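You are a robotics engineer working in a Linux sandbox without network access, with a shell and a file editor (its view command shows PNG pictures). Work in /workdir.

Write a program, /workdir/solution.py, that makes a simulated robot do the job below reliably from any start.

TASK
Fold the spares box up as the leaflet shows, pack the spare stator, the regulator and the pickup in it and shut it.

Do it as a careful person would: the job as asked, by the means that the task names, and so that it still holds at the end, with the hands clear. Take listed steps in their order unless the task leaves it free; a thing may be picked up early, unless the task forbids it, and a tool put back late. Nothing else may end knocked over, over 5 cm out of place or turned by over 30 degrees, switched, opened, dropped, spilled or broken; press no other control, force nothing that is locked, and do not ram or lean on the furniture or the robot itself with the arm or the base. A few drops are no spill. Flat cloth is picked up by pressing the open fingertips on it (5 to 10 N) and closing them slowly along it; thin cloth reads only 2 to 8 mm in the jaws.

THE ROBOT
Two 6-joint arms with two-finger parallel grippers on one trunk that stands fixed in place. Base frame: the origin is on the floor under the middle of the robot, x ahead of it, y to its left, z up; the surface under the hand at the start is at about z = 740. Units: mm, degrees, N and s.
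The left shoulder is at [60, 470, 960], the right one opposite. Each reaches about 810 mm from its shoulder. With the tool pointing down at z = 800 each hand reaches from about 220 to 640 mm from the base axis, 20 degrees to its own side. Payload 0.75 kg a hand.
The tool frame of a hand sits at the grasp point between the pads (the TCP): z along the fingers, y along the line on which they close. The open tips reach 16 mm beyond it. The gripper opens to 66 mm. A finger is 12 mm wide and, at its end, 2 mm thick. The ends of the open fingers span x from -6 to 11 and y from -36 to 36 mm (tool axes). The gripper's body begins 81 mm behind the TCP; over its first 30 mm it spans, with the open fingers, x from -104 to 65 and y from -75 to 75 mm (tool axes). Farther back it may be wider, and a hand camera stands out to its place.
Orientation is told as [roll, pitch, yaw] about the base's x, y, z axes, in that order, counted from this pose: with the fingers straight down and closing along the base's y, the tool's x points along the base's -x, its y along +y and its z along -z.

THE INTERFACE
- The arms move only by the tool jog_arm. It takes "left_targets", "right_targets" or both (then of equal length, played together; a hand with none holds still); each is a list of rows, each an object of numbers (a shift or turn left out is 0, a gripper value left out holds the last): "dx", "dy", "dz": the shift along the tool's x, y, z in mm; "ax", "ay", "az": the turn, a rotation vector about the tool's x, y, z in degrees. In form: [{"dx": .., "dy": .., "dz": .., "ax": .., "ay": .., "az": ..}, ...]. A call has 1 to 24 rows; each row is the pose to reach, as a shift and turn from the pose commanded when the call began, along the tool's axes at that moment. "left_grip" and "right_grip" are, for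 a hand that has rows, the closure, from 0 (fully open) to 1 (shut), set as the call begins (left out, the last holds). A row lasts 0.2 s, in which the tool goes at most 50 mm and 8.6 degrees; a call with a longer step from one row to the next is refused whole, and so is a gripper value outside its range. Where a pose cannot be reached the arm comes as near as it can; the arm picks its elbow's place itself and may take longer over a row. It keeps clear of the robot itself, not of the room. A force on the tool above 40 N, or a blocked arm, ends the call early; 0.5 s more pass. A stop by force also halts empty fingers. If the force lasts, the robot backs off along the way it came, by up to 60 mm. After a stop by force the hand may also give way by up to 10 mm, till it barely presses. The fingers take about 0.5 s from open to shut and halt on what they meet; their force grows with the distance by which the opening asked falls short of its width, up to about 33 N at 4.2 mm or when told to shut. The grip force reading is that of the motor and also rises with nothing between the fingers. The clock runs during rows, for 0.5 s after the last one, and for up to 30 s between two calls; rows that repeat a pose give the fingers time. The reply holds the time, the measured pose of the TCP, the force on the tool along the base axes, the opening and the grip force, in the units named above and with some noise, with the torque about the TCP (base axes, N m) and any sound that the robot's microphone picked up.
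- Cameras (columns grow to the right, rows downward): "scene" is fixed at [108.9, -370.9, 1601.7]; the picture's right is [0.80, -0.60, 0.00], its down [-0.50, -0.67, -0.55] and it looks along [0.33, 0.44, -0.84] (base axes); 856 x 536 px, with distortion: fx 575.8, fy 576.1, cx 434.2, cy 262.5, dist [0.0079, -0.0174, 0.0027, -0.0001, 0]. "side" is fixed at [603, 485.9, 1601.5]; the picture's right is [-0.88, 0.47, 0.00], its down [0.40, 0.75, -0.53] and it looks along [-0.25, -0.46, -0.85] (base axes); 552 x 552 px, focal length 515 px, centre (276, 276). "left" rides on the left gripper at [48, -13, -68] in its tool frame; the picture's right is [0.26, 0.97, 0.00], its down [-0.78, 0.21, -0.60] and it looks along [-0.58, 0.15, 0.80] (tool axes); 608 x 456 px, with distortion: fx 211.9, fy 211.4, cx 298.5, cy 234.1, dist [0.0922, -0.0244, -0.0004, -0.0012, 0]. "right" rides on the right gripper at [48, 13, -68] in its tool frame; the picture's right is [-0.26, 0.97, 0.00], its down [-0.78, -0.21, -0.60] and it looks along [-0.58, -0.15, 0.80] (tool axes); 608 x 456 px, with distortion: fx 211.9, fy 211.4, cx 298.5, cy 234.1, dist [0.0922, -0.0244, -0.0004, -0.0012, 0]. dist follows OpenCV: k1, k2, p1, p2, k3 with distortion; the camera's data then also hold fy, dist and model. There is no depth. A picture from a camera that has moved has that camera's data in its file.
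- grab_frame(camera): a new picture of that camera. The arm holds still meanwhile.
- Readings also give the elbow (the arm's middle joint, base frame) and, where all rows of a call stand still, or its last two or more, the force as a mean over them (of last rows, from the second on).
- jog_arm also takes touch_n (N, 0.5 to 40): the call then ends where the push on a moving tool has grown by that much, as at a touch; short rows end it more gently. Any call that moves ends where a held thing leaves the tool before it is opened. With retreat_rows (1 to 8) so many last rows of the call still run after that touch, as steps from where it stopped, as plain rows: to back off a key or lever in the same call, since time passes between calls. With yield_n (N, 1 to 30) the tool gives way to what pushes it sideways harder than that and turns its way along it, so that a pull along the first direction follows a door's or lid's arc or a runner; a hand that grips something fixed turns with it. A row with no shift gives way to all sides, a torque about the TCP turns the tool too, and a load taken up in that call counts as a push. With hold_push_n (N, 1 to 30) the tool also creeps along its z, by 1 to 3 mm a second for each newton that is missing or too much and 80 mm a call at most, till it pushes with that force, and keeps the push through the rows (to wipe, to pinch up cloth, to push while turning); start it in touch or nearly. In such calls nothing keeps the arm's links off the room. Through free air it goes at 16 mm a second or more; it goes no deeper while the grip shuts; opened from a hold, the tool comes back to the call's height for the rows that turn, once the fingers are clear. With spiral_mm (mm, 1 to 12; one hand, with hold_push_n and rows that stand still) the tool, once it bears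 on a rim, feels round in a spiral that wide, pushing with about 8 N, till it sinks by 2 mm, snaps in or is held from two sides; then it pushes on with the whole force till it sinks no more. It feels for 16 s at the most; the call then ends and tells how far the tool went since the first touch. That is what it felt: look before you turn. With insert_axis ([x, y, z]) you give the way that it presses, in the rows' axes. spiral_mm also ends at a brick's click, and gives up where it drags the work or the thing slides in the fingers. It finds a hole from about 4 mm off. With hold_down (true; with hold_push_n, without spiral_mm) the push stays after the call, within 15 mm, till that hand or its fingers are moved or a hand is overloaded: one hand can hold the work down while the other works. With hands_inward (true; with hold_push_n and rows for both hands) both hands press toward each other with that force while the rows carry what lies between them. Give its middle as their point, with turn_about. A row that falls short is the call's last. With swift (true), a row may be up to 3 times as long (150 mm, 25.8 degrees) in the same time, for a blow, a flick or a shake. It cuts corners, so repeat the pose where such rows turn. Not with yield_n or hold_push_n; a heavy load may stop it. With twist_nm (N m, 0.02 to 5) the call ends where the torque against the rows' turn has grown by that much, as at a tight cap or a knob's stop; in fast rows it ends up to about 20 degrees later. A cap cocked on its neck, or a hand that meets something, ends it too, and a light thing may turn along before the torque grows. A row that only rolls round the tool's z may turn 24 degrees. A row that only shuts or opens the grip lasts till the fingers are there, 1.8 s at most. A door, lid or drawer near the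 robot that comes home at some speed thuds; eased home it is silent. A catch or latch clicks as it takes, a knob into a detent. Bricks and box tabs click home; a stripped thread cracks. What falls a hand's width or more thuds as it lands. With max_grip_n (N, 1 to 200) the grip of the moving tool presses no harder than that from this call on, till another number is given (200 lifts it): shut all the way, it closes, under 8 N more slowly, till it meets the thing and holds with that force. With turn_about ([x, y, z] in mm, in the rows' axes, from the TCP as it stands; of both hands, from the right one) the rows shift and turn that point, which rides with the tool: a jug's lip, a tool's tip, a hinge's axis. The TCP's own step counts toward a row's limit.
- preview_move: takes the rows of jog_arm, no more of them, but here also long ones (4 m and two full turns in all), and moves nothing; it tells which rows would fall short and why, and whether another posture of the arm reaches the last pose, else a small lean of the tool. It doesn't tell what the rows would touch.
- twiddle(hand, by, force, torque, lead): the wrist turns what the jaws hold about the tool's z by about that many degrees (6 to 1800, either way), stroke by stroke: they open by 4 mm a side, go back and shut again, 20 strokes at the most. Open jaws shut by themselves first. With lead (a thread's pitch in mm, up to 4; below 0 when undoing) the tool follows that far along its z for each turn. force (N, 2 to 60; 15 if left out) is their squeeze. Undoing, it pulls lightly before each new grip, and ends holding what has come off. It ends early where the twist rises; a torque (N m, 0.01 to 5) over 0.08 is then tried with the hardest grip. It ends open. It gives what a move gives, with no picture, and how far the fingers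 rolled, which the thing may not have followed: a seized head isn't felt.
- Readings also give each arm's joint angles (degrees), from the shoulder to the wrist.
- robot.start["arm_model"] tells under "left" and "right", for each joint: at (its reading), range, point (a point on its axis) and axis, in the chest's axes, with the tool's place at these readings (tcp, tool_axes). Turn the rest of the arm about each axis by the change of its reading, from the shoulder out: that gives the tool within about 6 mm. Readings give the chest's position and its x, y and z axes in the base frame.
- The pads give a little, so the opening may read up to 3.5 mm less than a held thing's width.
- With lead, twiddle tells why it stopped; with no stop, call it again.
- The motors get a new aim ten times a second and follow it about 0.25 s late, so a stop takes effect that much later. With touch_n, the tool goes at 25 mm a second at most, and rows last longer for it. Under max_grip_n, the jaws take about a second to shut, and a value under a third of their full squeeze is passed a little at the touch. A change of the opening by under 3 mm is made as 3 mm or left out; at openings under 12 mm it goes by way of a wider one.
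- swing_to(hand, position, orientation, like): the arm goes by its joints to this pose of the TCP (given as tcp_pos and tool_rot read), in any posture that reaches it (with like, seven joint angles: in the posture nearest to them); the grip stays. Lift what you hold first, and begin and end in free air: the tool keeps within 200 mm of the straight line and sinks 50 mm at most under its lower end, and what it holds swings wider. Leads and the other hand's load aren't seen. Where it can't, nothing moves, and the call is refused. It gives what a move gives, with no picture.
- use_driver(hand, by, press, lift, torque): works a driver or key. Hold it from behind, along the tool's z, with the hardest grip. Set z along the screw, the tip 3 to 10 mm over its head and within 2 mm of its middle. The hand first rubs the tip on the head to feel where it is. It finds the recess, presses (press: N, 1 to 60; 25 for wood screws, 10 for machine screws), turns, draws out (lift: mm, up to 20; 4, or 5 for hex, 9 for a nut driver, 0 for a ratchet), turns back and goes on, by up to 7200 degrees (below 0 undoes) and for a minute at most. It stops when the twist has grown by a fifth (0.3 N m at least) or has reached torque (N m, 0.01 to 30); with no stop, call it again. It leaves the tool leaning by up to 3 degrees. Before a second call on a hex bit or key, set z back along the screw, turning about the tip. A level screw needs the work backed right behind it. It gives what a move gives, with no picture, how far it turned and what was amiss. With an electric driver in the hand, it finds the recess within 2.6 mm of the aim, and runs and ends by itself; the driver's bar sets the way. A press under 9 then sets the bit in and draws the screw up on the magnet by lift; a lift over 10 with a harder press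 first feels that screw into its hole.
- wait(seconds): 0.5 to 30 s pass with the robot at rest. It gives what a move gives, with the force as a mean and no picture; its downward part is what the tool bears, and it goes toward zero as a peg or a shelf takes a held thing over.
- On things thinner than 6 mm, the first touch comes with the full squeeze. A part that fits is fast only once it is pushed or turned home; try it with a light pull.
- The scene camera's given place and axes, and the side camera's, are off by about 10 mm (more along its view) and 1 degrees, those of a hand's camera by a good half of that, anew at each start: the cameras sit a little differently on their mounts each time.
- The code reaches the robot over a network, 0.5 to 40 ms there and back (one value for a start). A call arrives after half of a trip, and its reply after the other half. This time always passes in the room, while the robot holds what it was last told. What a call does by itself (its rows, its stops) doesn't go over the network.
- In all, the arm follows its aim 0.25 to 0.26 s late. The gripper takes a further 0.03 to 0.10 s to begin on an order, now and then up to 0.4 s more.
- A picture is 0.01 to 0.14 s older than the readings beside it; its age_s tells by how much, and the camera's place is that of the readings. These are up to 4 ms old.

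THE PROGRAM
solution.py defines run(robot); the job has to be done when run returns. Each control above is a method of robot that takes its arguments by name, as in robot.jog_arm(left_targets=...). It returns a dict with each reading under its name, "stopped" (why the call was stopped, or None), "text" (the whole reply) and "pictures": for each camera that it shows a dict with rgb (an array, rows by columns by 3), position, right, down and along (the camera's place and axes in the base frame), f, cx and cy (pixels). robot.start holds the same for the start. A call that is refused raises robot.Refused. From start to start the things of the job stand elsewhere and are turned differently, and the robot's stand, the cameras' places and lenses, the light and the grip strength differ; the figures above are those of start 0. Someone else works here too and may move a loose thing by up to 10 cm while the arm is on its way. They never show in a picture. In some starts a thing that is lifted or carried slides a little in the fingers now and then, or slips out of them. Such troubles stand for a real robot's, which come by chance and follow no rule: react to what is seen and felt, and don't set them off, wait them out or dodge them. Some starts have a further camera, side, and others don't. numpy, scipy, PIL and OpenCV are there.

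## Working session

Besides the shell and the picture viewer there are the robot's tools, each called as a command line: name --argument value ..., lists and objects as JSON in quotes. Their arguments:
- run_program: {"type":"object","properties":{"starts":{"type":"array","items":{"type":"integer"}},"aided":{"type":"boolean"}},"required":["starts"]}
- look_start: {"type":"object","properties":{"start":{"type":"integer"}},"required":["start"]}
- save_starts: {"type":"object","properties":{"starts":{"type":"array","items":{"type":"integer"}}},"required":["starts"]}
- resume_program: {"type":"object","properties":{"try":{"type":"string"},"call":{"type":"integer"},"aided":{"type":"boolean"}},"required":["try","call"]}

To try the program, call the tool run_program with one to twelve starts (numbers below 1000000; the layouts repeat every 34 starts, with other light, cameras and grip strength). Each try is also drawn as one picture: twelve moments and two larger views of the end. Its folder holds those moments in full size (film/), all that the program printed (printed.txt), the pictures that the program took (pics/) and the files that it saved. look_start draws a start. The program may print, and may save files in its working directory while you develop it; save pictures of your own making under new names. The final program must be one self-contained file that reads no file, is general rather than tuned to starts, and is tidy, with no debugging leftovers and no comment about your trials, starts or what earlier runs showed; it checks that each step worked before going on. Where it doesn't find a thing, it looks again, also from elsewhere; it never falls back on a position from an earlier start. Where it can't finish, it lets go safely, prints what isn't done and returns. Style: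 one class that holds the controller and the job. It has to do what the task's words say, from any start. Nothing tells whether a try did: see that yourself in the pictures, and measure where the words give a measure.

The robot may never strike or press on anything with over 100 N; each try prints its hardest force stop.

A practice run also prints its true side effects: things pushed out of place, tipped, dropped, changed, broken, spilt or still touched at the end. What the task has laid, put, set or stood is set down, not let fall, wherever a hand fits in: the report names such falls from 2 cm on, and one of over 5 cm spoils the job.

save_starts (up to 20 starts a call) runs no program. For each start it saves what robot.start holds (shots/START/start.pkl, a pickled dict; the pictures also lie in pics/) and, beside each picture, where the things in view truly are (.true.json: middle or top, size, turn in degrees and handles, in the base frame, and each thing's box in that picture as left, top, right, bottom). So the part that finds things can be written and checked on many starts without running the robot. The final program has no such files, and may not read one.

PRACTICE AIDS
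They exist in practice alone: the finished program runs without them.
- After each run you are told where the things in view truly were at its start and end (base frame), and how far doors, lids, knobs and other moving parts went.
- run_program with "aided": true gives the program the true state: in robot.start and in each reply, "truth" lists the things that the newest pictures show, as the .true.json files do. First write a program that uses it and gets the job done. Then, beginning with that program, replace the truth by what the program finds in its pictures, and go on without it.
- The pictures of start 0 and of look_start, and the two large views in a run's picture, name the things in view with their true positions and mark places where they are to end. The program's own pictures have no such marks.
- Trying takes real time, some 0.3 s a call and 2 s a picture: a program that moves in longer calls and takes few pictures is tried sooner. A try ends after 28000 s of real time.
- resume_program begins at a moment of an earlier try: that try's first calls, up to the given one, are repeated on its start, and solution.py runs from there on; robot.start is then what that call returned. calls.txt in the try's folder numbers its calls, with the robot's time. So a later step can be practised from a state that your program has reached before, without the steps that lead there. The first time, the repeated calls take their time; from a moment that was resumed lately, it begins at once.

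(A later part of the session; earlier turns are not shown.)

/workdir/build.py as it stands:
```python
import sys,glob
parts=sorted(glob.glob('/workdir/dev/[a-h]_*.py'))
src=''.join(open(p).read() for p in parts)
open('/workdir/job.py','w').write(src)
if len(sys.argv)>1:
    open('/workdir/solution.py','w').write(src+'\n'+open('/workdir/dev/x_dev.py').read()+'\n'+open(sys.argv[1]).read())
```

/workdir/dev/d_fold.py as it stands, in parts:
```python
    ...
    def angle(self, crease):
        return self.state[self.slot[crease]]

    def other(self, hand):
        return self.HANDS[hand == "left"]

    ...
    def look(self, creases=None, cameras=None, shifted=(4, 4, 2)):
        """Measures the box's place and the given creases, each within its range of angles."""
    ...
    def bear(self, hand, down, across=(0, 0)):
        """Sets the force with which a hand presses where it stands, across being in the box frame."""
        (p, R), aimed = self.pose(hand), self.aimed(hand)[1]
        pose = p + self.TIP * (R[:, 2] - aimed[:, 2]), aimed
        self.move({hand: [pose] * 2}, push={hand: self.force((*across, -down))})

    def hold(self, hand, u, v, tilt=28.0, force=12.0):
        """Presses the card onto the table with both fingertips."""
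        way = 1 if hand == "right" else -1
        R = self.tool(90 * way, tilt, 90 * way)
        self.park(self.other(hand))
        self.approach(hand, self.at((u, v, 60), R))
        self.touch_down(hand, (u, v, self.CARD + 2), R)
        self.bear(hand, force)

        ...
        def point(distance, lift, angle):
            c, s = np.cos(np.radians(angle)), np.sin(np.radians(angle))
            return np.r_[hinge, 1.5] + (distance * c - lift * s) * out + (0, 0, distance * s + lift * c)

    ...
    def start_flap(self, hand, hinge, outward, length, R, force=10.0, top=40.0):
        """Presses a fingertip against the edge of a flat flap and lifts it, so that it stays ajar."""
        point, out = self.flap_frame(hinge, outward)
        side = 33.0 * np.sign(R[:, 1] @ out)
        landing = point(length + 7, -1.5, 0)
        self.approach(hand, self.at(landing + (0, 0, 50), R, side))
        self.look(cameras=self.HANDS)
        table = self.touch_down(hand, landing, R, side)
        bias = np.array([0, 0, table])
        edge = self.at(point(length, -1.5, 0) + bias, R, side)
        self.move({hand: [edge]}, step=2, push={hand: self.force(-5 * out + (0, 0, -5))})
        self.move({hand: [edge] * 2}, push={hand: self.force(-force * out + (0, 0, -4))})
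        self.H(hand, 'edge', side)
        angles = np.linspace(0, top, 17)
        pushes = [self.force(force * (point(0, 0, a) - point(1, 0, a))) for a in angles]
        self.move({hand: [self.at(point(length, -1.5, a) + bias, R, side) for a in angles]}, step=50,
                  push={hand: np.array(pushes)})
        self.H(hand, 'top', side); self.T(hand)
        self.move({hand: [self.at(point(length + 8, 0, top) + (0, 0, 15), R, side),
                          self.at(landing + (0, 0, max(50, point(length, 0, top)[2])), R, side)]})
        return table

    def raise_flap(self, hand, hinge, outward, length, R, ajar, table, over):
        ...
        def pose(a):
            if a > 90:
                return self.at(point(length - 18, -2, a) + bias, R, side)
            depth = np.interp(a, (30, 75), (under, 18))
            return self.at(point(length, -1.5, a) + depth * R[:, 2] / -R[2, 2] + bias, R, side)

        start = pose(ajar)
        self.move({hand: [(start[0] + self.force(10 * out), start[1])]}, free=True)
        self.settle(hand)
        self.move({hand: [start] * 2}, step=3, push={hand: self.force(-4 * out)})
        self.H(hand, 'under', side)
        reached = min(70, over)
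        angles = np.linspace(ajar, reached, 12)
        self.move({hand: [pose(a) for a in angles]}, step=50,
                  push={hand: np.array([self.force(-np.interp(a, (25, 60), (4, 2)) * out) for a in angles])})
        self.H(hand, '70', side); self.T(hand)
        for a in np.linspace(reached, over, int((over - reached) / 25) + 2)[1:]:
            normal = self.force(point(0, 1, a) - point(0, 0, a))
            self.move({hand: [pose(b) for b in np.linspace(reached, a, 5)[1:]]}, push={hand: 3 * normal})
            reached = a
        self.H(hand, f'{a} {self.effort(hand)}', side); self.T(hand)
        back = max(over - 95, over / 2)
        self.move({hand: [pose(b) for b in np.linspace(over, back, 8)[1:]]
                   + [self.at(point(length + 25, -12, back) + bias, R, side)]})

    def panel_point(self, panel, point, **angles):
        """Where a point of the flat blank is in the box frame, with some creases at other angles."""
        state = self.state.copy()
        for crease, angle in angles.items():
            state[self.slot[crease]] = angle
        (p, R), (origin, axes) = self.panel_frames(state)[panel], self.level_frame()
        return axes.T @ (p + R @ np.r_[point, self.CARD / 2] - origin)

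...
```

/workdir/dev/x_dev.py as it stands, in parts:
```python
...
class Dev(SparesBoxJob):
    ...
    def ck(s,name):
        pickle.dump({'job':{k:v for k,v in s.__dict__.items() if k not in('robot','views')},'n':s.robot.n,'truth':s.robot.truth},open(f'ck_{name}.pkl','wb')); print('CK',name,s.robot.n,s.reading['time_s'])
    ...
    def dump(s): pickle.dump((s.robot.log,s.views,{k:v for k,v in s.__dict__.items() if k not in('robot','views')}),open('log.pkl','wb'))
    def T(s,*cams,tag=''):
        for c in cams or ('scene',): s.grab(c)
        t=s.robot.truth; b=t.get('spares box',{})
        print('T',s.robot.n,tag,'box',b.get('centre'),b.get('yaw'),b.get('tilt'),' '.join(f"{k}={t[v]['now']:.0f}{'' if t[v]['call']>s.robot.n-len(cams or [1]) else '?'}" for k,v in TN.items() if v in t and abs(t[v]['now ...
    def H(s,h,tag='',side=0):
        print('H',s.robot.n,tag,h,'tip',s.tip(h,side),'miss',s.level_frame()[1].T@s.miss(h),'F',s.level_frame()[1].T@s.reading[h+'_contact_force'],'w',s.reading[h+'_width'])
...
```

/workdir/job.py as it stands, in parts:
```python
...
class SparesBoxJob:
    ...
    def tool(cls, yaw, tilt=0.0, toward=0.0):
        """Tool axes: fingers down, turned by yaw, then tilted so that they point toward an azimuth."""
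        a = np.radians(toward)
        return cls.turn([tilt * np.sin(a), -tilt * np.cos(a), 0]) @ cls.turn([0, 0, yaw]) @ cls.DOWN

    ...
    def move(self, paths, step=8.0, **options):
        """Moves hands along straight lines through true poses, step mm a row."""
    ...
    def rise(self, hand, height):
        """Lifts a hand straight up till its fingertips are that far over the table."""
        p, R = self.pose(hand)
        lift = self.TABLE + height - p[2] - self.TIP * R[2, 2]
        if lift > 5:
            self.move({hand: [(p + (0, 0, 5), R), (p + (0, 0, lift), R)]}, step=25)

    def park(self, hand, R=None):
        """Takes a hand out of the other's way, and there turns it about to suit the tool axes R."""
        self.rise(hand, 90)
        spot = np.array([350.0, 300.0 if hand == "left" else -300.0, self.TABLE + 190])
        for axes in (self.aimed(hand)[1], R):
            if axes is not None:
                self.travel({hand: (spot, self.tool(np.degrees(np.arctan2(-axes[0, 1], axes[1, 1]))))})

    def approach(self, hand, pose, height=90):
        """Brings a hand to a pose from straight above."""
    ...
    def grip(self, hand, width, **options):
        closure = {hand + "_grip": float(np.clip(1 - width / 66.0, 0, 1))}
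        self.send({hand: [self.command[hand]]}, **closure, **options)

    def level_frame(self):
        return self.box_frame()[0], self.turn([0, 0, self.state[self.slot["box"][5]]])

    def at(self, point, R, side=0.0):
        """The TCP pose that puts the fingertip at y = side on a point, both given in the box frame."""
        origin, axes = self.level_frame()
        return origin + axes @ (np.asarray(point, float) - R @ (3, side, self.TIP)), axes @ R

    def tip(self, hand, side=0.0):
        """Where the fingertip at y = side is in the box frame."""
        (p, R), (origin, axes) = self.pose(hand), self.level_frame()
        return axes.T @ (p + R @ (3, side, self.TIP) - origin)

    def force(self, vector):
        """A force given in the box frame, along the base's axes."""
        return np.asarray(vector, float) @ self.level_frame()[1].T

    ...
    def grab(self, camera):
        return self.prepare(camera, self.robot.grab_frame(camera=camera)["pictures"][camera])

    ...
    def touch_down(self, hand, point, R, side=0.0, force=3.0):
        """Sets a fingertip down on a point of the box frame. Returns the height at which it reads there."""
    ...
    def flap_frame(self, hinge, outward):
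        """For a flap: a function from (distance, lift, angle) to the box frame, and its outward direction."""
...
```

run_program --starts '[17]' --aided true

```text
start 17: the program ran to its end; ended at 144 s after 181 calls; force stops 0; side effects: none; picture: runs/023_start17/film.png
truly, at the start (base frame, mm): spares box middle [483.0, 232.0, 741.0], turned 6.0 degrees; spare stator middle [539.0, -62.0, 753.0], turned 159.0 degrees; spares box inside top [483.0, 234.0, 743.0], turned 6.0 degrees; regulator middle [327.0, -107.0, 751.0], turned 111.0 degrees; pickup middle [362.0, -26.0, 750.0], turned -175.0 degrees; spares box left front ear middle [373.0, 117.0, 741.0], turned to -0.0 degrees (shut 90.0, open 0.0); spares box inner wall middle [501.0, 74.0, 741.0], turned to -0.0 degrees (shut 90.0, open 0.0); spares box left side middle [362.0, 219.0, 741.0], turned to 0.0 degrees (shut 90.0, open 0.0); spares box wall top middle [498.0, 102.0, 741.0], turned to -0.0 degrees (shut 90.0, open 0.0); spares box front wall middle [494.0, 131.0, 741.0], turned to -0.0 degrees (shut 90.0, open 0.0); spares box left back ear middle [351.0, 320.0, 741.0], turned to 0.0 degrees (shut 90.0, open 0.0); spares box back wall middle [472.0, 334.0, 741.0], turned to -0.0 degrees (shut 90.0, open 0.0); spares box left lid wing middle [351.0, 421.0, 741.0], turned to 0.0 degrees (shut 90.0, open 0.0); spares box right front ear middle [616.0, 144.0, 741.0], turned to -0.0 degrees (shut 90.0, open 0.0); spares box lid middle [462.0, 430.0, 741.0], turned to 0.0 degrees (shut 90.0, open 0.0); spares box right side middle [605.0, 246.0, 741.0], turned to 0.0 degrees (shut 90.0, open 0.0)
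truly, at the end (base frame, mm): spares box middle [515.0, 245.0, 742.0], turned -2.0 degrees; spare stator middle [539.0, -62.0, 753.0], turned 159.0 degrees; spares box inside top [515.0, 247.0, 743.0], turned -2.0 degrees; regulator middle [327.0, -107.0, 751.0], turned 111.0 degrees; pickup middle [362.0, -26.0, 750.0], turned -175.0 degrees; spares box front wall middle [511.0, 143.0, 742.0], turned to 0.0 degrees (shut 90.0, open 0.0); spares box wall top middle [509.0, 114.0, 742.0], turned to 1.3 degrees (shut 90.0, open 0.0); spares box inner wall middle [508.0, 85.0, 742.0], turned to 0.0 degrees (shut 90.0, open 0.0); spares box left front ear middle [389.0, 147.0, 742.0], turned to 0.2 degrees (shut 90.0, open 0.0); spares box right front ear middle [633.0, 138.0, 742.0], turned to 0.2 degrees (shut 90.0, open 0.0); spares box left side middle [393.0, 250.0, 742.0], turned to 0.3 degrees (shut 90.0, open 0.0); spares box right side middle [637.0, 240.0, 742.0], turned to 0.4 degrees (shut 90.0, open 0.0); spares box back wall middle [519.0, 347.0, 742.0], turned to -0.1 degrees (shut 90.0, open 0.0); spares box left back ear middle [397.0, 351.0, 742.0], turned to 0.3 degrees (shut 90.0, open 0.0); spares box right back ear middle [641.0, 342.0, 742.0], turned to 0.4 degrees (shut 90.0, open 0.0); nozzle cap middle [376.0, -504.0, 757.0], turned 93.0 degrees
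truly, parts that move: spares box left front ear turns from 90 (shut) to 0 (open) degrees: -0 at the start, -0 to 0.3 on the way, 0.2 at the end; spares box inner wall turns from 90 (shut) to 0 (open) degrees: -0 at the start, -0 to -0 on the way, 0 at the end; spares box left side turns from 90 (shut) to 0 (open) degrees: 0 at the start, 0 to 0.4 on the way, 0.3 at the end; spares box wall top turns from 90 (shut) to 0 (open) degrees: -0 at the start, -0 to 1.4 on the way, 1.3 at the end; spares box front wall turns from 90 (shut) to 0 (open) degrees: -0 at the start, -0.1 to 0.2 on the way, 0 at the end; spares box left back ear turns from 90 (shut) to 0 (open) degrees: 0 at the start, 0 to 0.3 on the way, 0.3 at the end; spares box back wall turns from 90 (shut) to 0 (open) degrees: -0 at the start, -0.2 to 0.2 on the way, -0.1 at the end; spares box left lid wing turns from 90 (shut) to 0 (open) degrees: 0 at the start, 0 to 0 on the way, 0 at the end
cal 1741.0 0.9110413396127682 [-0.4 -0.1  0.4 -0.4  0.9 -2.5 -0.5  3.1  1.5 -0.3  0.3  0.3  0.6 -0.3  0.6 -1.  -0.6 -2.9  8.7 -2.3 -9.   0.3  0.2 -0.1] [482.4 234.4 740.   -0.    0.    6.3]
L 24 902 0.94 [481.2 233.6   6.4] [483.0, 232.0] 6.0 
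0 0 10 (-60, 0) 0 hand [-54.5   5.7] 1.1 box [-51.   3.  -3.] slip [-3.4  2.6] F [6.5, -0.7, 6.6]
0 0 13 (0, -60) 0 hand [ 10.4 -39.6] 1.3 box [ 10. -38.   0.] slip [ 0.3 -1.6] F [-3.7, 10.9, 22.5]
0 0 10 (60, 0) 0 hand [51.  -7.8] -1.2 box [ 50. -10.   1.] slip [1.2 2.3] F [-10.6, 2.2, 18.9]
0 0 10 (0, 60) 0 hand [-3.5 52.1] -1.1 box [-3. 50.  0.] slip [-0.4  2.1] F [3.1, -4.6, 3.0]
0 0 13 (-50, 0) -8 hand [-45.8   5.8] -6.6 box [-40.   7.  -3.] slip [-6.2 -1.6] F [6.9, -1.2, 8.2]
0 0 13 (50, 0) 8 hand [39.6 -7.3] 6.4 box [37. -5.  2.] slip [ 2.7 -1.9] F [-11.4, 1.8, 22.8]
0 0 13 (0, 0) -8 hand [-1.1  1.5] -7.2 box [ 0.  1. -1.] slip [-1.1  0.3] F [3.3, -2.3, 8.8]
L 78 714 0.9 [485.5 241.    2.7] [488.0, 240.0] 2.0 
28 0 10 (-60, 0) 0 hand [-52.3   6.7] 1.3 box [-43.   2.  -1.] slip [-9.2  4.8] F [6.2, -0.2, 7.2]
28 0 13 (0, -60) 0 hand [ 11.  -39.1] 1.8 box [ 10. -38.   2.] slip [ 1.1 -0.7] F [-3.7, 11.7, 25.7]
28 0 10 (60, 0) 0 hand [50.7 -4.5] -1.8 box [49. -5.  0.] slip [1.7 0.4] F [-10.5, 1.6, 21.0]
28 0 10 (0, 60) 0 hand [-4.3 50.7] -0.7 box [-3. 42. -1.] slip [-1.1  8.6] F [2.0, -4.4, 9.6]
28 0 13 (-50, 0) -8 hand [-43.5   8.2] -6.8 box [-38.   9.  -2.] slip [-6.  -1.1] F [8.1, -1.0, 10.0]
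28 0 13 (50, 0) 8 hand [41.  -4.5] 5.5 box [40. -3.  4.] slip [ 1.8 -0.4] F [-12.2, 2.0, 25.4]
28 0 13 (0, 0) -8 hand [-0.9 -3. ] -7.1 box [0. 0. 0.] slip [-1.1 -3. ] F [-3.4, -1.5, 20.2]
L 132 699 0.9 [499.3 249.8   3.9] [502.0, 248.0] 4.0 
0 -105 10 (-60, 0) 0 hand [-51.3   7. ] 0.8 box [-42.   5.  -4.] slip [-2.   1.9] F [6.7, -2.3, 7.0]
0 -105 13 (0, -60) 0 hand [ 15.2 -37. ] 1.3 box [ 13. -36.   1.] slip [ 0.4 -0.9] F [-3.3, 12.1, 22.7]
0 -105 10 (60, 0) 0 hand [ 49.  -11.7] -1.4 box [ 47. -13.   1.] slip [0.2 1.3] F [-9.6, 3.3, 17.6]
0 -105 10 (0, 60) 0 hand [-6.1 46.3] -1.3 box [-3. 43. -2.] slip [0.3 3.1] F [2.2, -6.7, 8.1]
0 -105 13 (-50, 0) -8 hand [-43.   9.] -6.4 box [-32.   9.  -5.] slip [-2.3 -1.3] F [7.2, -2.1, 9.3]
0 -105 13 (50, 0) 8 hand [ 37.7 -11.6] 6.0 box [ 31. -10.   4.] slip [-0.1 -0.7] F [-11.9, 3.2, 21.4]
0 -105 13 (0, 0) -8 hand [-0.3  3.5] -7.5 box [0. 0. 0.] slip [-0.4  3.5] F [-0.4, 0.6, 11.2]
```

```bash
cd /workdir && python3 - <<'E'
s=open('dev/d_fold.py').read()
s=s.replace('''    def hold(self, hand, u, v, tilt=28.0, force=12.0):
        """Presses the card onto the table with both fingertips."""
        way = 1 if hand == "right" else -1
        R = self.tool(90 * way, tilt, 90 * way)
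        self.park(self.other(hand))
        self.approach(hand, self.at((u, v, 60), R))
''','''    def hold(self, hand, u, v, tilt=28.0, force=12.0, narrow=False):
        """Presses the card onto the table with both fingertips, set apart across the box or else together."""
        way = 1 if hand == "right" else -1
        R = self.tool(0 if narrow else 90 * way, tilt, 90 * way)
        self.park(self.other(hand))
        self.approach(hand, self.at((u, v, 80), R))
        self.grip(hand, 0 if narrow else 66)
''')
s=s.replace('''        self.approach(hand, self.at(landing + (0, 0, 50), R, side))
''','''        self.approach(hand, self.at(landing + (0, 0, 50), R, side))
        self.grip(hand, 66)
''')
s=s.replace("pushes = [self.force(force * (point(0, 0, a) - point(1, 0, a))) for a in angles]",
"pushes = [self.force(point(-force, min(a / 4, 140 / length), a) - point(0, 0, a)) for a in angles]")
s=s.replace("depth = np.interp(a, (30, 75), (under, 18))","depth = np.interp(a, (45, 80), (under, 18))")
s=s.replace('''        self.move({hand: [pose(a) for a in angles]}, step=50,
                  push={hand: np.array([self.force(-np.interp(a, (25, 60), (4, 2)) * out) for a in angles])})''',
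'''        pushes = [self.force(-np.interp(a, (45, 75), (6, 3.5)) * out + (0, 0, np.interp(a, (20, 70), (3, 0))))
                  for a in angles]
        self.move({hand: [pose(a) for a in angles]}, step=50, push={hand: np.array(pushes)})''')
s=s.replace("push={hand: self.force(-4 * out)})\n        self.H(hand, 'under'","push={hand: self.force(-5 * out)})\n        self.H(hand, 'under'")
s=s.replace("push={hand: 3 * normal})","push={hand: 4.5 * normal})")
s+='''
    def roll_front(self, hand):
        """From behind the raised front wall, rolls the inner wall over the ears and pinches it home."""
        def pose(v, z, tilt, side=20):
            return self.at((0, v, z), self.tool(0, tilt, 90), side)

        _, v, z = self.panel_point("inner", (0, -183))
        self.approach(hand, pose(v - 25, z + 20, 40))
        self.grip(hand, 40)
        self.move({hand: [pose(v - 14, max(z - 15, 34), 40)]}, free=True)
        self.H(hand, 'behind', 20)
        angles = np.radians(np.linspace(max(self.angle("front"), 35) + 5, 90, 8))
        self.move({hand: [pose(-79 - 82 * np.cos(a), 1.5 + 82 * np.sin(a), 40) for a in angles]},
                  push={hand: self.force((0, 2.5, 0))})
        self.H(hand, 'up', 20); self.T('left', 'scene')
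        for first in (0, 32, 64, 96):
            angles = np.radians(np.linspace(first + 8, first + 32, 4))
            pushes = [self.force((0, 5 * np.cos(a), -5 * np.sin(a))) for a in angles]
            self.move({hand: [pose(-75 + 31 * np.sin(a), 53 + 30 * np.cos(a), np.interp(a, (0.3, 1.3), (40, 25)))
                              for a in angles]}, step=50, push={hand: np.array(pushes)})
            self.H(hand, first + 32, 20); self.T('left', 'scene')
        for width, tilt in ((30, 15), (20, 5), (0, 0)):
            self.move({hand: [pose(-73 + max(width, 10) / 2 - 5, 24, tilt, 0)]}, step=4, **{hand + "_grip": 1 - width / 66})
            self.H(hand, width); self.T('left', 'scene')
        self.grip(hand, 30)
        self.T('left', 'scene')
        self.rise(hand, 90)
'''
open('dev/d_fold.py','w').write(s)
E
cat > dev/e8.py <<'E'
def run(robot):
    j=Dev(robot,'/workdir/runs/020_start5/ck_ears.pkl')
    try:
        j.state[j.slot['front ear-']]=80
        j.hold('left',0,45,25,narrow=True)
        j.bear('left',18,(0,-3))
        z=j.start_flap('right',(0,-76.6),-90,106.6,j.tool(0,7,90),8,58)
        j.bear('left',14,(0,-2))
        j.look({'front':(0,60),'top':(0,15)}); j.ck('ajar')
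        j.roll_front('right')
        j.look({'front':(40,100),'top':(30,100),'inner':(0,100),'side+':(60,95),'side-':(60,95)}); j.ck('front')
    finally: j.dump()
E
python3 build.py dev/e8.py
```

```text
(no output)
```

resume_program --try "020_start5" --call 278 --aided true

```text
start 5: the program crashed; ended at 398 s after 28 calls; force stops 1, the hardest at 44 N; side effects: kit box is still touched; picture: runs/024_start5/film.png
truly, at the start (base frame, mm): spares box middle [319.0, 71.0, 741.0], turned 8.0 degrees; spare stator middle [540.0, -284.0, 753.0], turned 108.0 degrees; spares box inside top [318.0, 73.0, 743.0], turned 8.0 degrees; regulator middle [420.0, -217.0, 751.0], turned -24.0 degrees; pickup middle [379.0, -342.0, 750.0], turned 74.0 degrees; spares box inner wall middle [340.0, -87.0, 741.0], turned to -0.0 degrees (shut 90.0, open 0.0); spares box front wall middle [332.0, -31.0, 741.0], turned to -0.0 degrees (shut 90.0, open 0.0); spares box wall top middle [336.0, -59.0, 741.0], turned to -0.0 degrees (shut 90.0, open 0.0); spares box left front ear middle [211.0, -47.0, 741.0], turned to -0.0 degrees (shut 90.0, open 0.0); spares box left side middle [198.0, 55.0, 741.0], turned to -0.0 degrees (shut 90.0, open 0.0); spares box back wall middle [305.0, 172.0, 741.0], turned to -0.0 degrees (shut 90.0, open 0.0); spares box right front ear middle [453.0, -15.0, 741.0], turned to -0.0 degrees (shut 90.0, open 0.0); spares box right side middle [440.0, 87.0, 741.0], turned to 0.0 degrees (shut 90.0, open 0.0); spares box left back ear middle [184.0, 156.0, 741.0], turned to 0.0 degrees (shut 90.0, open 0.0); spares box right back ear middle [426.0, 188.0, 741.0], turned to 0.0 degrees (shut 90.0, open 0.0); spares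 box lid middle [292.0, 268.0, 741.0], turned to 0.0 degrees (shut 90.0, open 0.0)
truly, at the end (base frame, mm): spares box middle [363.0, 27.0, 741.0], turned -2.0 degrees; spare stator middle [540.0, -284.0, 753.0], turned 108.0 degrees; spares box inside top [363.0, 29.0, 743.0], turned -2.0 degrees; regulator middle [420.0, -217.0, 751.0], turned -24.0 degrees; pickup middle [379.0, -342.0, 750.0], turned 74.0 degrees; spares box back wall middle [366.0, 130.0, 742.0], turned to 0.0 degrees (shut 90.0, open 0.0); spares box inner wall middle [357.0, -132.0, 742.0], turned to -1.5 degrees (shut 90.0, open 0.0); spares box right back ear middle [445.0, 98.0, 776.0], turned to 89.2 degrees (shut 90.0, open 0.0); spares box left back ear middle [288.0, 104.0, 775.0], turned to 89.3 degrees (shut 90.0, open 0.0); spares box wall top middle [358.0, -104.0, 742.0], turned to 2.6 degrees (shut 90.0, open 0.0); spares box right side middle [469.0, 24.0, 765.0], turned to 67.0 degrees (shut 90.0, open 0.0); spares box left side middle [258.0, 31.0, 766.0], turned to 71.3 degrees (shut 90.0, open 0.0); spares box front wall middle [359.0, -75.0, 742.0], turned to 0.1 degrees (shut 90.0, open 0.0); spares box lid middle [370.0, 227.0, 742.0], turned to -0.1 degrees (shut 90.0, open 0.0); spares box left front ear middle [283.0, -48.0, 775.0], turned to 80.5 degrees (shut 90.0, open 0.0); spares box right front ear middle [440.0, -54.0, 776.0], turned to 79.7 degrees (shut 90.0, open 0.0)
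truly, parts that move: spares box inner wall turns from 90 (shut) to 0 (open) degrees: -0 at the start, -1.6 to 1.6 on the way, -1.5 at the end; spares box front wall turns from 90 (shut) to 0 (open) degrees: -0 at the start, -1.8 to 0.3 on the way, 0.1 at the end; spares box wall top turns from 90 (shut) to 0 (open) degrees: -0 at the start, -0.2 to 2.6 on the way, 2.6 at the end; spares box left front ear turns from 90 (shut) to 0 (open) degrees: -0 at the start, -7.2 to 155.5 on the way, 80.5 at the end; spares box left side turns from 90 (shut) to 0 (open) degrees: -0 at the start, -0 to 139 on the way, 71.3 at the end; spares box back wall turns from 90 (shut) to 0 (open) degrees: -0 at the start, -1.8 to 0.4 on the way, 0 at the end; spares box right front ear turns from 90 (shut) to 0 (open) degrees: -0 at the start, -4.9 to 155 on the way, 79.7 at the end; spares box right side turns from 90 (shut) to 0 (open) degrees: 0 at the start, 0 to 89.8 on the way, 67 at the end
L 292 71 0.48 [364.3  23.2  -2.3] [363.0, 25.0] -2.0 
H 296 edge right tip [  -2.9 -182.4   -0.4] miss [ 2.2 -0.7 -0.4] F [ -2.4 -14.1   9.7] w 65.9
H 297 top right tip [ -16.  -124.2   82.3] miss [ 16.5 -10.1   7.8] F [-1.9 -4.6  0.2] w 65.9
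T 298  box [363.0, 27.0, 741.0] -2.0 0 side-=71 side+=67 front ear-=80 front ear+=80 back ear-=89 back ear+=89 top=3 inner=-2 wing-=1?
L 304 626 0.7 [366.1  24.9  -2.7] [363.0, 27.0] -2.0 front=1/0.1 top=-0/2.6
CK ajar 304 391.8
   # 306 ['stops so far: 1, the hardest at 44 N', 'stopped in row 5 (right hand): the force on the tool passed its limit at 44 N (the readings are from after the stop); the commanded pose is now the measured one']
Traceback (most recent call last):
  File "solution.py", line 976, in run
    j.roll_front('right')
    ~~~~~~~~~~~~^^^^^^^^^
  File "solution.py", line 851, in roll_front
    self.approach(hand, pose(v - 25, z + 20, 40))
    ~~~~~~~~~~~~~^^^^^^^^^^^^^^^^^^^^^^^^^^^^^^^^
  File "solution.py", line 285, in approach
    self.move({hand: [pose]}, step=20, free=True)
    ~~~~~~~~~^^^^^^^^^^^^^^^^^^^^^^^^^^^^^^^^^^^^
  File "solution.py", line 251, in move
    self.drive(courses, **options)
    ~~~~~~~~~~^^^^^^^^^^^^^^^^^^^^
  File "solution.py", line 965, in drive
    return super().drive(courses,*a,**k)
           ~~~~~~~~~~~~~^^^^^^^^^^^^^^^^
  File "solution.py", line 214, in drive
    self.send({hand: poses[first:first + 24] for hand, poses in rows.items()}, **options)
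    ~~~~~~~~~^^^^^^^^^^^^^^^^^^^^^^^^^^^^^^^^^^^^^^^^^^^^^^^^^^^^^^^^^^^^^^^^^^^^^^^^^^^^
  File "solution.py", line 196, in send
    raise self.Setback(reply["stopped"] or "a pose was out of reach")
<run_path>.SparesBoxJob.Setback: stopped in row 5 (right hand): the force on the tool passed its limit at 44 N (the readings are from after the stop); the commanded pose is now the measured one
```

```bash
cd /workdir && head -c -1900 $(ls -d runs/*|tail -1)/printed.txt | cut -c1-240
```

```text
L 292 71 0.48 [364.3  23.2  -2.3] [363.0, 25.0] -2.0 
H 296 edge right tip [  -2.9 -182.4   -0.4] miss [ 2.2 -0.7 -0.4] F [ -2.4 -14.1   9.7] w 65.9
H 297 top right tip [ -16.  
```

```bash
cd /workdir && cat > dev/e9.py <<'E'
def run(robot):
    j=Dev(robot,'/workdir/runs/024_start5/ck_ajar.pkl')
    try:
        hand='right'; R=j.tool(0,7,90); length=106.6
        point,out=j.flap_frame((0,-76.6),-90); side=-33
        for force in (8,12):
            j.bear('left',18,(0,-3))
            landing=point(length+7,-1.5,0)
            j.approach(hand,j.at(landing+(0,0,50),R,side)); j.look(cameras=j.HANDS)
            table=j.touch_down(hand,landing,R,side); bias=np.array([0,0,table]); print('table',table)
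            edge=j.at(point(length,-1.5,0)+bias,R,side)
            j.move({hand:[edge]},step=2,push={hand:j.force(-5*out+(0,0,-5))}); j.H(hand,'e1',side)
            j.move({hand:[edge]*2},push={hand:j.force(-force*out+(0,0,-4))}); j.H(hand,'e2',side)
            for a in (0,.5,1,2,3,5,8,12,16,22):
                j.move({hand:[j.at(point(length,-1.5,a)+bias,R,side)]*2},step=2,push={hand:j.force(point(-force,min(a/4,1.3),a)-point(0,0,a))})
                j.grab('right'); t=j.robot.truth
                print(a,j.tip(hand,side),j.level_frame()[1].T@j.reading['right_contact_force'],[t[k]['now'] for k in ('front wall','wall top','inner wall')],t['spares box']['centre'],j.reading['right_width'])
                if j.tip(hand,side)[1]>-165: break
            j.move({hand:[j.at(point(length+8,0,a)+(0,0,15),R,side),j.at(landing+(0,0,50),R,side)]})
    finally: j.dump()
E
python3 build.py dev/e9.py
```

```text
(no output)
```

resume_program --try "024_start5" --call 304 --aided true

```text
start 5: the program ran to its end; ended at 442 s after 63 calls; force stops 0; side effects: kit box is still touched; picture: runs/025_start5/film.png
truly, at the start (base frame, mm): spares box middle [319.0, 71.0, 741.0], turned 8.0 degrees; spare stator middle [540.0, -284.0, 753.0], turned 108.0 degrees; spares box inside top [318.0, 73.0, 743.0], turned 8.0 degrees; regulator middle [420.0, -217.0, 751.0], turned -24.0 degrees; pickup middle [379.0, -342.0, 750.0], turned 74.0 degrees; spares box inner wall middle [340.0, -87.0, 741.0], turned to -0.0 degrees (shut 90.0, open 0.0); spares box front wall middle [332.0, -31.0, 741.0], turned to -0.0 degrees (shut 90.0, open 0.0); spares box wall top middle [336.0, -59.0, 741.0], turned to -0.0 degrees (shut 90.0, open 0.0);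 spares box left front ear middle [211.0, -47.0, 741.0], turned to -0.0 degrees (shut 90.0, open 0.0); spares box left side middle [198.0, 55.0, 741.0], turned to -0.0 degrees (shut 90.0, open 0.0); spares box back wall middle [305.0, 172.0, 741.0], turned to -0.0 degrees (shut 90.0, open 0.0); spares box right front ear middle [453.0, -15.0, 741.0], turned to -0.0 degrees (shut 90.0, open 0.0); spares box right side middle [440.0, 87.0, 741.0], turned to 0.0 degrees (shut 90.0, open 0.0); spares box left back ear middle [184.0, 156.0, 741.0], turned to 0.0 degrees (shut 90.0, open 0.0); spares box right back ear middle [426.0, 188.0, 741.0], turned to 0.0 degrees (shut 90.0, open 0.0); spares box lid middle [292.0, 268.0, 741.0], turned to 0.0 degrees (shut 90.0, open 0.0)
truly, at the end (base frame, mm): spares box middle [364.0, 37.0, 741.0], turned -3.0 degrees; spare stator middle [540.0, -284.0, 753.0], turned 108.0 degrees; spares box inside top [364.0, 39.0, 743.0], turned -3.0 degrees; regulator middle [420.0, -217.0, 751.0], turned -24.0 degrees; pickup middle [379.0, -342.0, 750.0], turned 74.0 degrees; spares box back wall middle [368.0, 140.0, 742.0], turned to 0.2 degrees (shut 90.0, open 0.0); spares box inner wall middle [356.0, -122.0, 744.0], turned to -0.3 degrees (shut 90.0, open 0.0); spares box wall top middle [358.0, -94.0, 742.0], turned to 4.3 degrees (shut 90.0, open 0.0); spares box right back ear middle [447.0, 107.0, 776.0], turned to 89.1 degrees (shut 90.0, open 0.0); spares box left back ear middle [289.0, 114.0, 775.0], turned to 89.2 degrees (shut 90.0, open 0.0); spares box front wall middle [359.0, -65.0, 742.0], turned to 0.2 degrees (shut 90.0, open 0.0); spares box right side middle [470.0, 33.0, 765.0], turned to 67.0 degrees (shut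 90.0, open 0.0); spares box left side middle [259.0, 42.0, 766.0], turned to 71.3 degrees (shut 90.0, open 0.0); spares box right front ear middle [440.0, -45.0, 776.0], turned to 79.7 degrees (shut 90.0, open 0.0); spares box left front ear middle [283.0, -37.0, 775.0], turned to 80.4 degrees (shut 90.0, open 0.0); spares box lid middle [373.0, 236.0, 742.0], turned to -0.2 degrees (shut 90.0, open 0.0)
truly, parts that move: spares box inner wall turns from 90 (shut) to 0 (open) degrees: -0 at the start, -1.6 to 12.2 on the way, -0.3 at the end; spares box front wall turns from 90 (shut) to 0 (open) degrees: -0 at the start, -0 to 10.6 on the way, 0.2 at the end; spares box wall top turns from 90 (shut) to 0 (open) degrees: -0 at the start, -0 to 18.5 on the way, 4.3 at the end; spares box left front ear turns from 90 (shut) to 0 (open) degrees: -0 at the start, -0 to 80.5 on the way, 80.4 at the end; spares box left side turns from 90 (shut) to 0 (open) degrees: -0 at the start, -0 to 71.4 on the way, 71.3 at the end; spares box back wall turns from 90 (shut) to 0 (open) degrees: -0 at the start, -1.2 to 0.2 on the way, 0.2 at the end; spares box right front ear turns from 90 (shut) to 0 (open) degrees: -0 at the start, -0 to 79.7 on the way, 79.7 at the end; spares box right side turns from 90 (shut) to 0 (open) degrees: 0 at the start, 0 to 67.1 on the way, 67 at the end
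L 309 72 0.5 [364.4  25.1  -2.5] [363.0, 27.0] -2.0 
table -0.5096830103939283
H 312 e1 right tip [  -2.3 -188.4   -0.3] miss [ 1.5  5.3 -0. ] F [ -5.7 -14.6  15. ] w 65.9
H 313 e2 right tip [  -2.6 -182.2   -0.2] miss [ 1.9 -0.9 -0.5] F [ -1.  -14.   10.8] w 65.9
0 [  -2.3 -180.7   -0.2] [ -0.6 -13.    5.1] [-0.0, 2.7, -1.4] [363.0, 29.0, 741.0] 65.9
0.5 [  -1.8 -180.2   -0.2] [ 0.4 -9.1 -1.4] [-0.0, 2.7, -1.4] [363.0, 29.0, 741.0] 65.9
1 [  -1.8 -180.    -0.1] [ 0.6 -9.1 -2.1] [-0.0, 2.9, -1.4] [363.0, 30.0, 741.0] 65.9
2 [  -1.8 -179.9    0.3] [ 0.8 -9.5 -3.4] [-0.0, 3.2, -1.4] [363.0, 30.0, 741.0] 65.9
3 [  -1.6 -179.8    3. ] [ 1.1 -9.7 -2.6] [-0.0, 4.6, -0.0] [363.0, 30.0, 741.0] 65.9
5 [  -1.8 -179.4    7.4] [ 2.  -9.7 -2.1] [-0.0, 7.2, 2.4] [363.0, 30.0, 741.0] 65.9
8 [  -1.4 -178.5   13.1] [  0.6 -10.3  -1.9] [1.3, 9.1, 4.1] [363.0, 30.0, 741.0] 65.9
12 [  -1.6 -176.5   21.6] [ 1.5 -8.8 -1.7] [3.3, 12.0, 6.7] [363.0, 30.0, 741.0] 65.9
16 [  -1.6 -173.7   29. ] [ 1.5 -8.6 -0.7] [5.4, 14.2, 8.7] [363.0, 30.0, 741.0] 65.9
22 [  -1.7 -169.5   39.8] [ 2.4 -6.8 -0.9] [10.0, 16.2, 10.4] [363.0, 30.0, 741.0] 65.9
L 340 63 0.44 [365.7  27.5  -2.3] [363.0, 30.0] -2.0 
table -0.426544877067613
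H 345 e1 right tip [  -2.1 -189.7   -0.4] miss [1.5 6.5 0.6] F [ -4.7 -16.6  16.9] w 65.9
H 346 e2 right tip [  -4.3 -179.8   -0. ] miss [ 3.2 -3.2 -0.7] F [ -0.4 -16.6  11.1] w 66.1
0 [  -4.8 -176.3    0. ] [ -0.1 -14.3   2.2] [-0.0, 3.7, -0.6] [363.0, 35.0, 741.0] 66.1
0.5 [  -4.8 -176.1    0.2] [  1.1 -15.4  -1.9] [-0.0, 3.9, -0.6] [363.0, 36.0, 741.0] 66.1
1 [  -5.1 -175.6    1.1] [  1.  -12.7  -1.9] [-0.0, 4.4, -0.3] [363.0, 36.0, 741.0] 65.9
2 [  -4.9 -175.2    3.2] [  2.2 -12.7  -2.3] [-0.0, 5.7, 0.9] [363.0, 36.0, 741.0] 66.1
3 [  -4.9 -174.7    4.8] [  1.8 -13.6  -1.5] [-0.0, 6.7, 1.9] [364.0, 37.0, 741.0] 66.1
5 [  -4.6 -173.7    9.7] [  1.5 -11.7  -0.4] [-0.0, 9.5, 4.6] [364.0, 37.0, 741.0] 66.1
8 [  -4.7 -171.6   16.7] [  2.4 -12.3  -0.9] [0.4, 13.0, 7.8] [364.0, 37.0, 741.0] 65.9
12 [  -4.7 -168.7   25.4] [  2.9 -10.3  -0.3] [2.7, 15.9, 10.4] [364.0, 37.0, 741.0] 65.9
16 [  -5.1 -166.5   31.7] [ 3.3 -9.3 -0.5] [5.7, 16.9, 11.2] [364.0, 37.0, 741.0] 65.9
22 [  -6.4 -161.4   41.3] [ 3.5 -7.  -0.9] [10.6, 18.5, 12.2] [364.0, 37.0, 741.0] 65.9
```

```bash
cd /workdir && python3 - <<'E'
s=open('dev/d_fold.py').read()
s=s.replace('''        self.H(hand, 'edge', side)
        angles = np.linspace(0, top, 17)
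''','''        self.move({hand: [edge] * 2}, push={hand: self.force(-force * out + (0, 0, -0.5))})
        self.H(hand, 'edge', side)
        angles = np.degrees(np.r_[0.3:3:0.5, 3:9:1.0, 9:np.radians(top) * length:2.5] / length)
''')
s=s.replace("min(a / 4, 140 / length)","min(a / 2, 140 / length)")
open('dev/d_fold.py','w').write(s)
E
cat > dev/e8.py <<'E'
def run(robot):
    j=Dev(robot,'/workdir/runs/024_start5/ck_ajar.pkl')
    try:
        j.bear('left',20,(0,-4))
        z=j.start_flap('right',(0,-76.6),-90,106,j.tool(0,7,90),8,60)
        j.bear('left',14,(0,-2))
        j.state[j.slot['top']]=8
        j.look({'front':(0,60),'top':(0,30),'inner':(0,21)}); j.ck('ajar')
        assert j.angle('front')>12
        j.roll_front('right')
        j.look({'front':(40,100),'top':(30,100),'inner':(0,100),'side+':(60,95),'side-':(60,95)}); j.ck('front')
    finally: j.dump()
E
python3 build.py dev/e8.py
```

```text
(no output)
```

resume_program --try "024_start5" --call 304 --aided true

```text
start 5: the program ran to its end; ended at 445 s after 57 calls; force stops 0; side effects: kit box is still touched; kit box inner is still touched; picture: runs/026_start5/film.png
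truly, at the start (base frame, mm): spares box middle [319.0, 71.0, 741.0], turned 8.0 degrees; spare stator middle [540.0, -284.0, 753.0], turned 108.0 degrees; spares box inside top [318.0, 73.0, 743.0], turned 8.0 degrees; regulator middle [420.0, -217.0, 751.0], turned -24.0 degrees; pickup middle [379.0, -342.0, 750.0], turned 74.0 degrees; spares box inner wall middle [340.0, -87.0, 741.0], turned to -0.0 degrees (shut 90.0, open 0.0); spares box front wall middle [332.0, -31.0, 741.0], turned to -0.0 degrees (shut 90.0, open 0.0); spares box wall top middle [336.0, -59.0, 741.0], turned to -0.0 degrees (shut 90.0, open 0.0); spares box left front ear middle [211.0, -47.0, 741.0], turned to -0.0 degrees (shut 90.0, open 0.0); spares box left side middle [198.0, 55.0, 741.0], turned to -0.0 degrees (shut 90.0, open 0.0); spares box back wall middle [305.0, 172.0, 741.0], turned to -0.0 degrees (shut 90.0, open 0.0); spares box right front ear middle [453.0, -15.0, 741.0], turned to -0.0 degrees (shut 90.0, open 0.0); spares box right side middle [440.0, 87.0, 741.0], turned to 0.0 degrees (shut 90.0, open 0.0); spares box left back ear middle [184.0, 156.0, 741.0], turned to 0.0 degrees (shut 90.0, open 0.0); spares box right back ear middle [426.0, 188.0, 741.0], turned to 0.0 degrees (shut 90.0, open 0.0); spares box lid middle [292.0, 268.0, 741.0], turned to 0.0 degrees (shut 90.0, open 0.0)
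truly, at the end (base frame, mm): spares box middle [361.0, 31.0, 741.0], turned -2.0 degrees; spare stator middle [540.0, -284.0, 753.0], turned 108.0 degrees; spares box inside top [361.0, 33.0, 743.0], turned -2.0 degrees; regulator middle [420.0, -217.0, 751.0], turned -24.0 degrees; pickup middle [379.0, -342.0, 750.0], turned 74.0 degrees; spares box inner wall middle [358.0, -66.0, 821.0], turned to 2.1 degrees (shut 90.0, open 0.0); spares box wall top middle [358.0, -63.0, 793.0], turned to 10.7 degrees (shut 90.0, open 0.0); spares box back wall middle [365.0, 133.0, 742.0], turned to 0.1 degrees (shut 90.0, open 0.0); spares box front wall middle [358.0, -54.0, 766.0], turned to 70.4 degrees (shut 90.0, open 0.0); spares box right back ear middle [446.0, 102.0, 777.0], turned to 89.1 degrees (shut 90.0, open 0.0); spares box left back ear middle [285.0, 108.0, 775.0], turned to 89.2 degrees (shut 90.0, open 0.0); spares box right front ear middle [439.0, -50.0, 777.0], turned to 81.2 degrees (shut 90.0, open 0.0); spares box left front ear middle [280.0, -43.0, 776.0], turned to 81.8 degrees (shut 90.0, open 0.0); spares box right side middle [469.0, 27.0, 765.0], turned to 65.0 degrees (shut 90.0, open 0.0); spares box left side middle [256.0, 35.0, 765.0], turned to 69.0 degrees (shut 90.0, open 0.0); spares box lid middle [369.0, 230.0, 742.0], turned to -0.1 degrees (shut 90.0, open 0.0)
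truly, parts that move: spares box inner wall turns from 90 (shut) to 0 (open) degrees: -0 at the start, -1.6 to 11.5 on the way, 2.1 at the end; spares box front wall turns from 90 (shut) to 0 (open) degrees: -0 at the start, -0 to 87.1 on the way, 70.4 at the end; spares box wall top turns from 90 (shut) to 0 (open) degrees: -0 at the start, -0 to 22.6 on the way, 10.7 at the end; spares box left front ear turns from 90 (shut) to 0 (open) degrees: -0 at the start, -0 to 88.5 on the way, 81.8 at the end; spares box left side turns from 90 (shut) to 0 (open) degrees: -0 at the start, -0 to 71.3 on the way, 69 at the end; spares box back wall turns from 90 (shut) to 0 (open) degrees: -0 at the start, -0 to 0.7 on the way, 0.1 at the end; spares box right front ear turns from 90 (shut) to 0 (open) degrees: -0 at the start, -0 to 88.3 on the way, 81.2 at the end; spares box right side turns from 90 (shut) to 0 (open) degrees: 0 at the start, 0 to 67 on the way, 65 at the end
 -3.1  8.5] F [-1.1 -5.8  1.6] w 65.9
T 319  box [363.0, 29.0, 741.0] -2.0 0 side-=71 side+=67 front ear-=80 front ear+=80 back ear-=89 back ear+=89 front=41 top=23 inner=11 wing-=1?
L 325 594 0.69 [365.9  26.6  -2.6] [363.0, 29.0] -2.0 front=15/14.3 top=7/7.9 inner=-2/0.0
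CK ajar 325 419.0
H 329 behind right tip [   0.3 -191.6   32.1] miss [-0.4 -0.1  1.8] F [-1.6 -1.9  2.3] w 40.0
H 330 up right tip [ -0.  -80.7  83.9] miss [ 0.3  1.6 -0.2] F [-1.5 -6.7  3.2] w 40.5
T 332  box [362.0, 30.0, 741.0] -2.0 0 side-=71 side+=67 front ear-=80 front ear+=80 back ear-=89 back ear+=89 front=56 top=13 inner=3 wing-=1?
H 333 32 right tip [ -2.9 -55.9  81.2] miss [ 3.1 -2.8 -2.5] F [-1.8 -7.2  6.8] w 39.8
T 335  box [362.0, 30.0, 741.0] -2.0 0 side-=70 side+=66 front ear-=84 front ear+=84 back ear-=89 back ear+=89 front=77 top=12 inner=2 wing-=1?
H 336 64 right tip [ -3.7 -43.5  70.6] miss [ 3.7 -3.7 -4.3] F [-2.6 -4.6 12.5] w 39.2
T 338  box [362.0, 30.0, 741.0] -2.0 0 side-=70 side+=66 front ear-=88 front ear+=88 back ear-=89 back ear+=89 front=87 top=10 inner=1 wing-=1?
H 339 96 right tip [ -5.  -54.2  38.5] miss [ 4.8 10.3 10.9] F [ 0.2 -0.4  1. ] w 40.2
T 341  box [362.0, 30.0, 741.0] -2.0 0 side-=70 side+=66 front ear-=82 front ear+=81 back ear-=89 back ear+=89 front=59 top=9 inner=1 wing-=1?
H 342 128 right tip [  0.8 -66.7  21. ] miss [-0.9 16.4 12.9] F [ 0.1 -0.7  0.8] w 40.0
T 344  box [362.0, 31.0, 741.0] -2.0 0 side-=70 side+=66 front ear-=82 front ear+=81 back ear-=89 back ear+=89 front=45 top=9 inner=1 wing-=1?
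H 345 30 right tip [  1.5 -69.8  20.4] miss [-1.6  6.9  3.6] F [-1.4 -5.3  1.4] w 30.4
T 347  box [362.0, 31.0, 741.0] -2.0 0 side-=70 side+=66 front ear-=82 front ear+=81 back ear-=89 back ear+=89 front=67 top=9 inner=1 wing-=1?
H 348 20 right tip [  0.5 -75.4  19.4] miss [-0.6  7.4  4.6] F [-1.6 -4.9  0.2] w 20.6
T 350  box [362.0, 31.0, 741.0] -2.0 0 side-=70 side+=66 front ear-=83 front ear+=82 back ear-=89 back ear+=89 front=73 top=8 wing-=1?
H 351 0 right tip [ -0.5 -75.9  21.9] miss [0.4 2.9 2.2] F [ 0.4 -2.7  0.2] w 2.2
T 353  box [362.0, 31.0, 742.0] -2.0 1 side-=69 side+=65 front ear-=88 front ear+=88 back ear-=89 back ear+=89 front=87 top=8 back=1 wing-=1?
T 356  box [362.0, 31.0, 741.0] -2.0 0 side-=69 side+=65 front ear-=82 front ear+=81 back ear-=89 back ear+=89 front=71 top=10 inner=1 wing-=1?
L 361 510 0.71 [364.5  29.   -3. ] [361.0, 31.0] -2.0 front=63/70.4 top=27/10.7 inner=-3/2.1 side+=65/65.0 side-=71/69.0
CK front 361 444.2
```

```bash
cd /workdir && head -c -1900 $(ls -d runs/*|tail -1)/printed.txt | cut -c1-240
```

```text
L 310 77 0.53 [364.6  25.   -2.5] [363.0, 27.0] -2.0 
H 315 edge right tip [  -3.6 -181.8   -0.1] miss [ 2.6 -0.7 -0.5] F [ -3.8 -17.1   6.9] w 65.9
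H 318 top right tip [  -8.6 -129.4   82.3] miss [ 8.3 -3.1  8.5] F [-1.1 -5.8  1.6] w 65.9
T 319  box [363.0, 29.0, 741.0] -2.0 0 side-=71 side+=67 front ear-=80 front ear+=80 back ear-=89 back ear+=89 front=41 top=23 inner=11 wing-=1?
L 325 594 0.69 [365.9  26.6  -2.6] [363.0, 29.0] -2.0 front=15/14.3 top=7/7.9 inner=-2/0.0
CK ajar 325 419.0
H 329 behind right tip [   0.3 -191.6   32.1] miss [-0.4 -0.1  1.8] F [-1.6 -1.9  2.3] w 40.0
H 330 up right tip [ -0.  -80.7  83.9] miss [ 0.3  1.6 -0.2] F [-1.5 -6.7  3.2] w 40.5
T 332  box [362.0, 30.0, 741.0] -2.0 0 side-=71 side+=67 front ear-=80 front ear+=80 back ear-=89 back ear+=89 front=56 top=13 
```

```bash
cd /workdir && python3 - <<'E'
s=open('dev/d_fold.py').read()
a=s.index('''        _, v, z = self.panel_point("inner", (0, -183))'''); b=s.index("        self.H(hand, 'up', 20)")
s=s[:a]+'''        _, v, z = self.panel_point("inner", (0, -183))
        self.approach(hand, pose(v - 30, z + 20, 36, 0))
        self.grip(hand, 0)
        self.move({hand: [pose(v - 14, z - 16, 36, 0)]}, free=True)
        self.move({hand: [pose(v + 2, z - 16, 36, 0)] * 2}, step=4, push={hand: self.force((0, 3, 0))})
        self.H(hand, 'behind')
        angles = np.linspace(np.arctan2(z - 16, -79 - v), np.pi / 2, 20)[1:]
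        radii = np.interp(angles, (0.6, 1.4), (np.hypot(z - 16, -79 - v) - 2, 82))
        self.move({hand: [pose(-79 - r * np.cos(a), r * np.sin(a), 38, 0) for a, r in zip(angles, radii)]},
                  push={hand: self.force((0, 2.5, 0))})
        self.H(hand, 'shut up'); self.T('left')
        self.move({hand: [pose(-79, 82, 40)]}, step=7, push={hand: self.force((0, 2.5, 0))}, **{hand + "_grip": 1 - 40 / 66})
'''+s[b:]
open('dev/d_fold.py','w').write(s)
E
cat > dev/e8.py <<'E'
def run(robot):
    j=Dev(robot,'/workdir/runs/026_start5/ck_ajar.pkl')
    try:
        j.roll_front('right')
        j.state[j.slot['top']]=90; j.state[j.slot['inner']]=90
        j.look({'front':(40,100),'top':(30,100),'inner':(0,100),'side+':(60,95),'side-':(60,95)}); j.ck('front')
    finally: j.dump()
E
python3 build.py dev/e8.py
```

```text
(no output)
```

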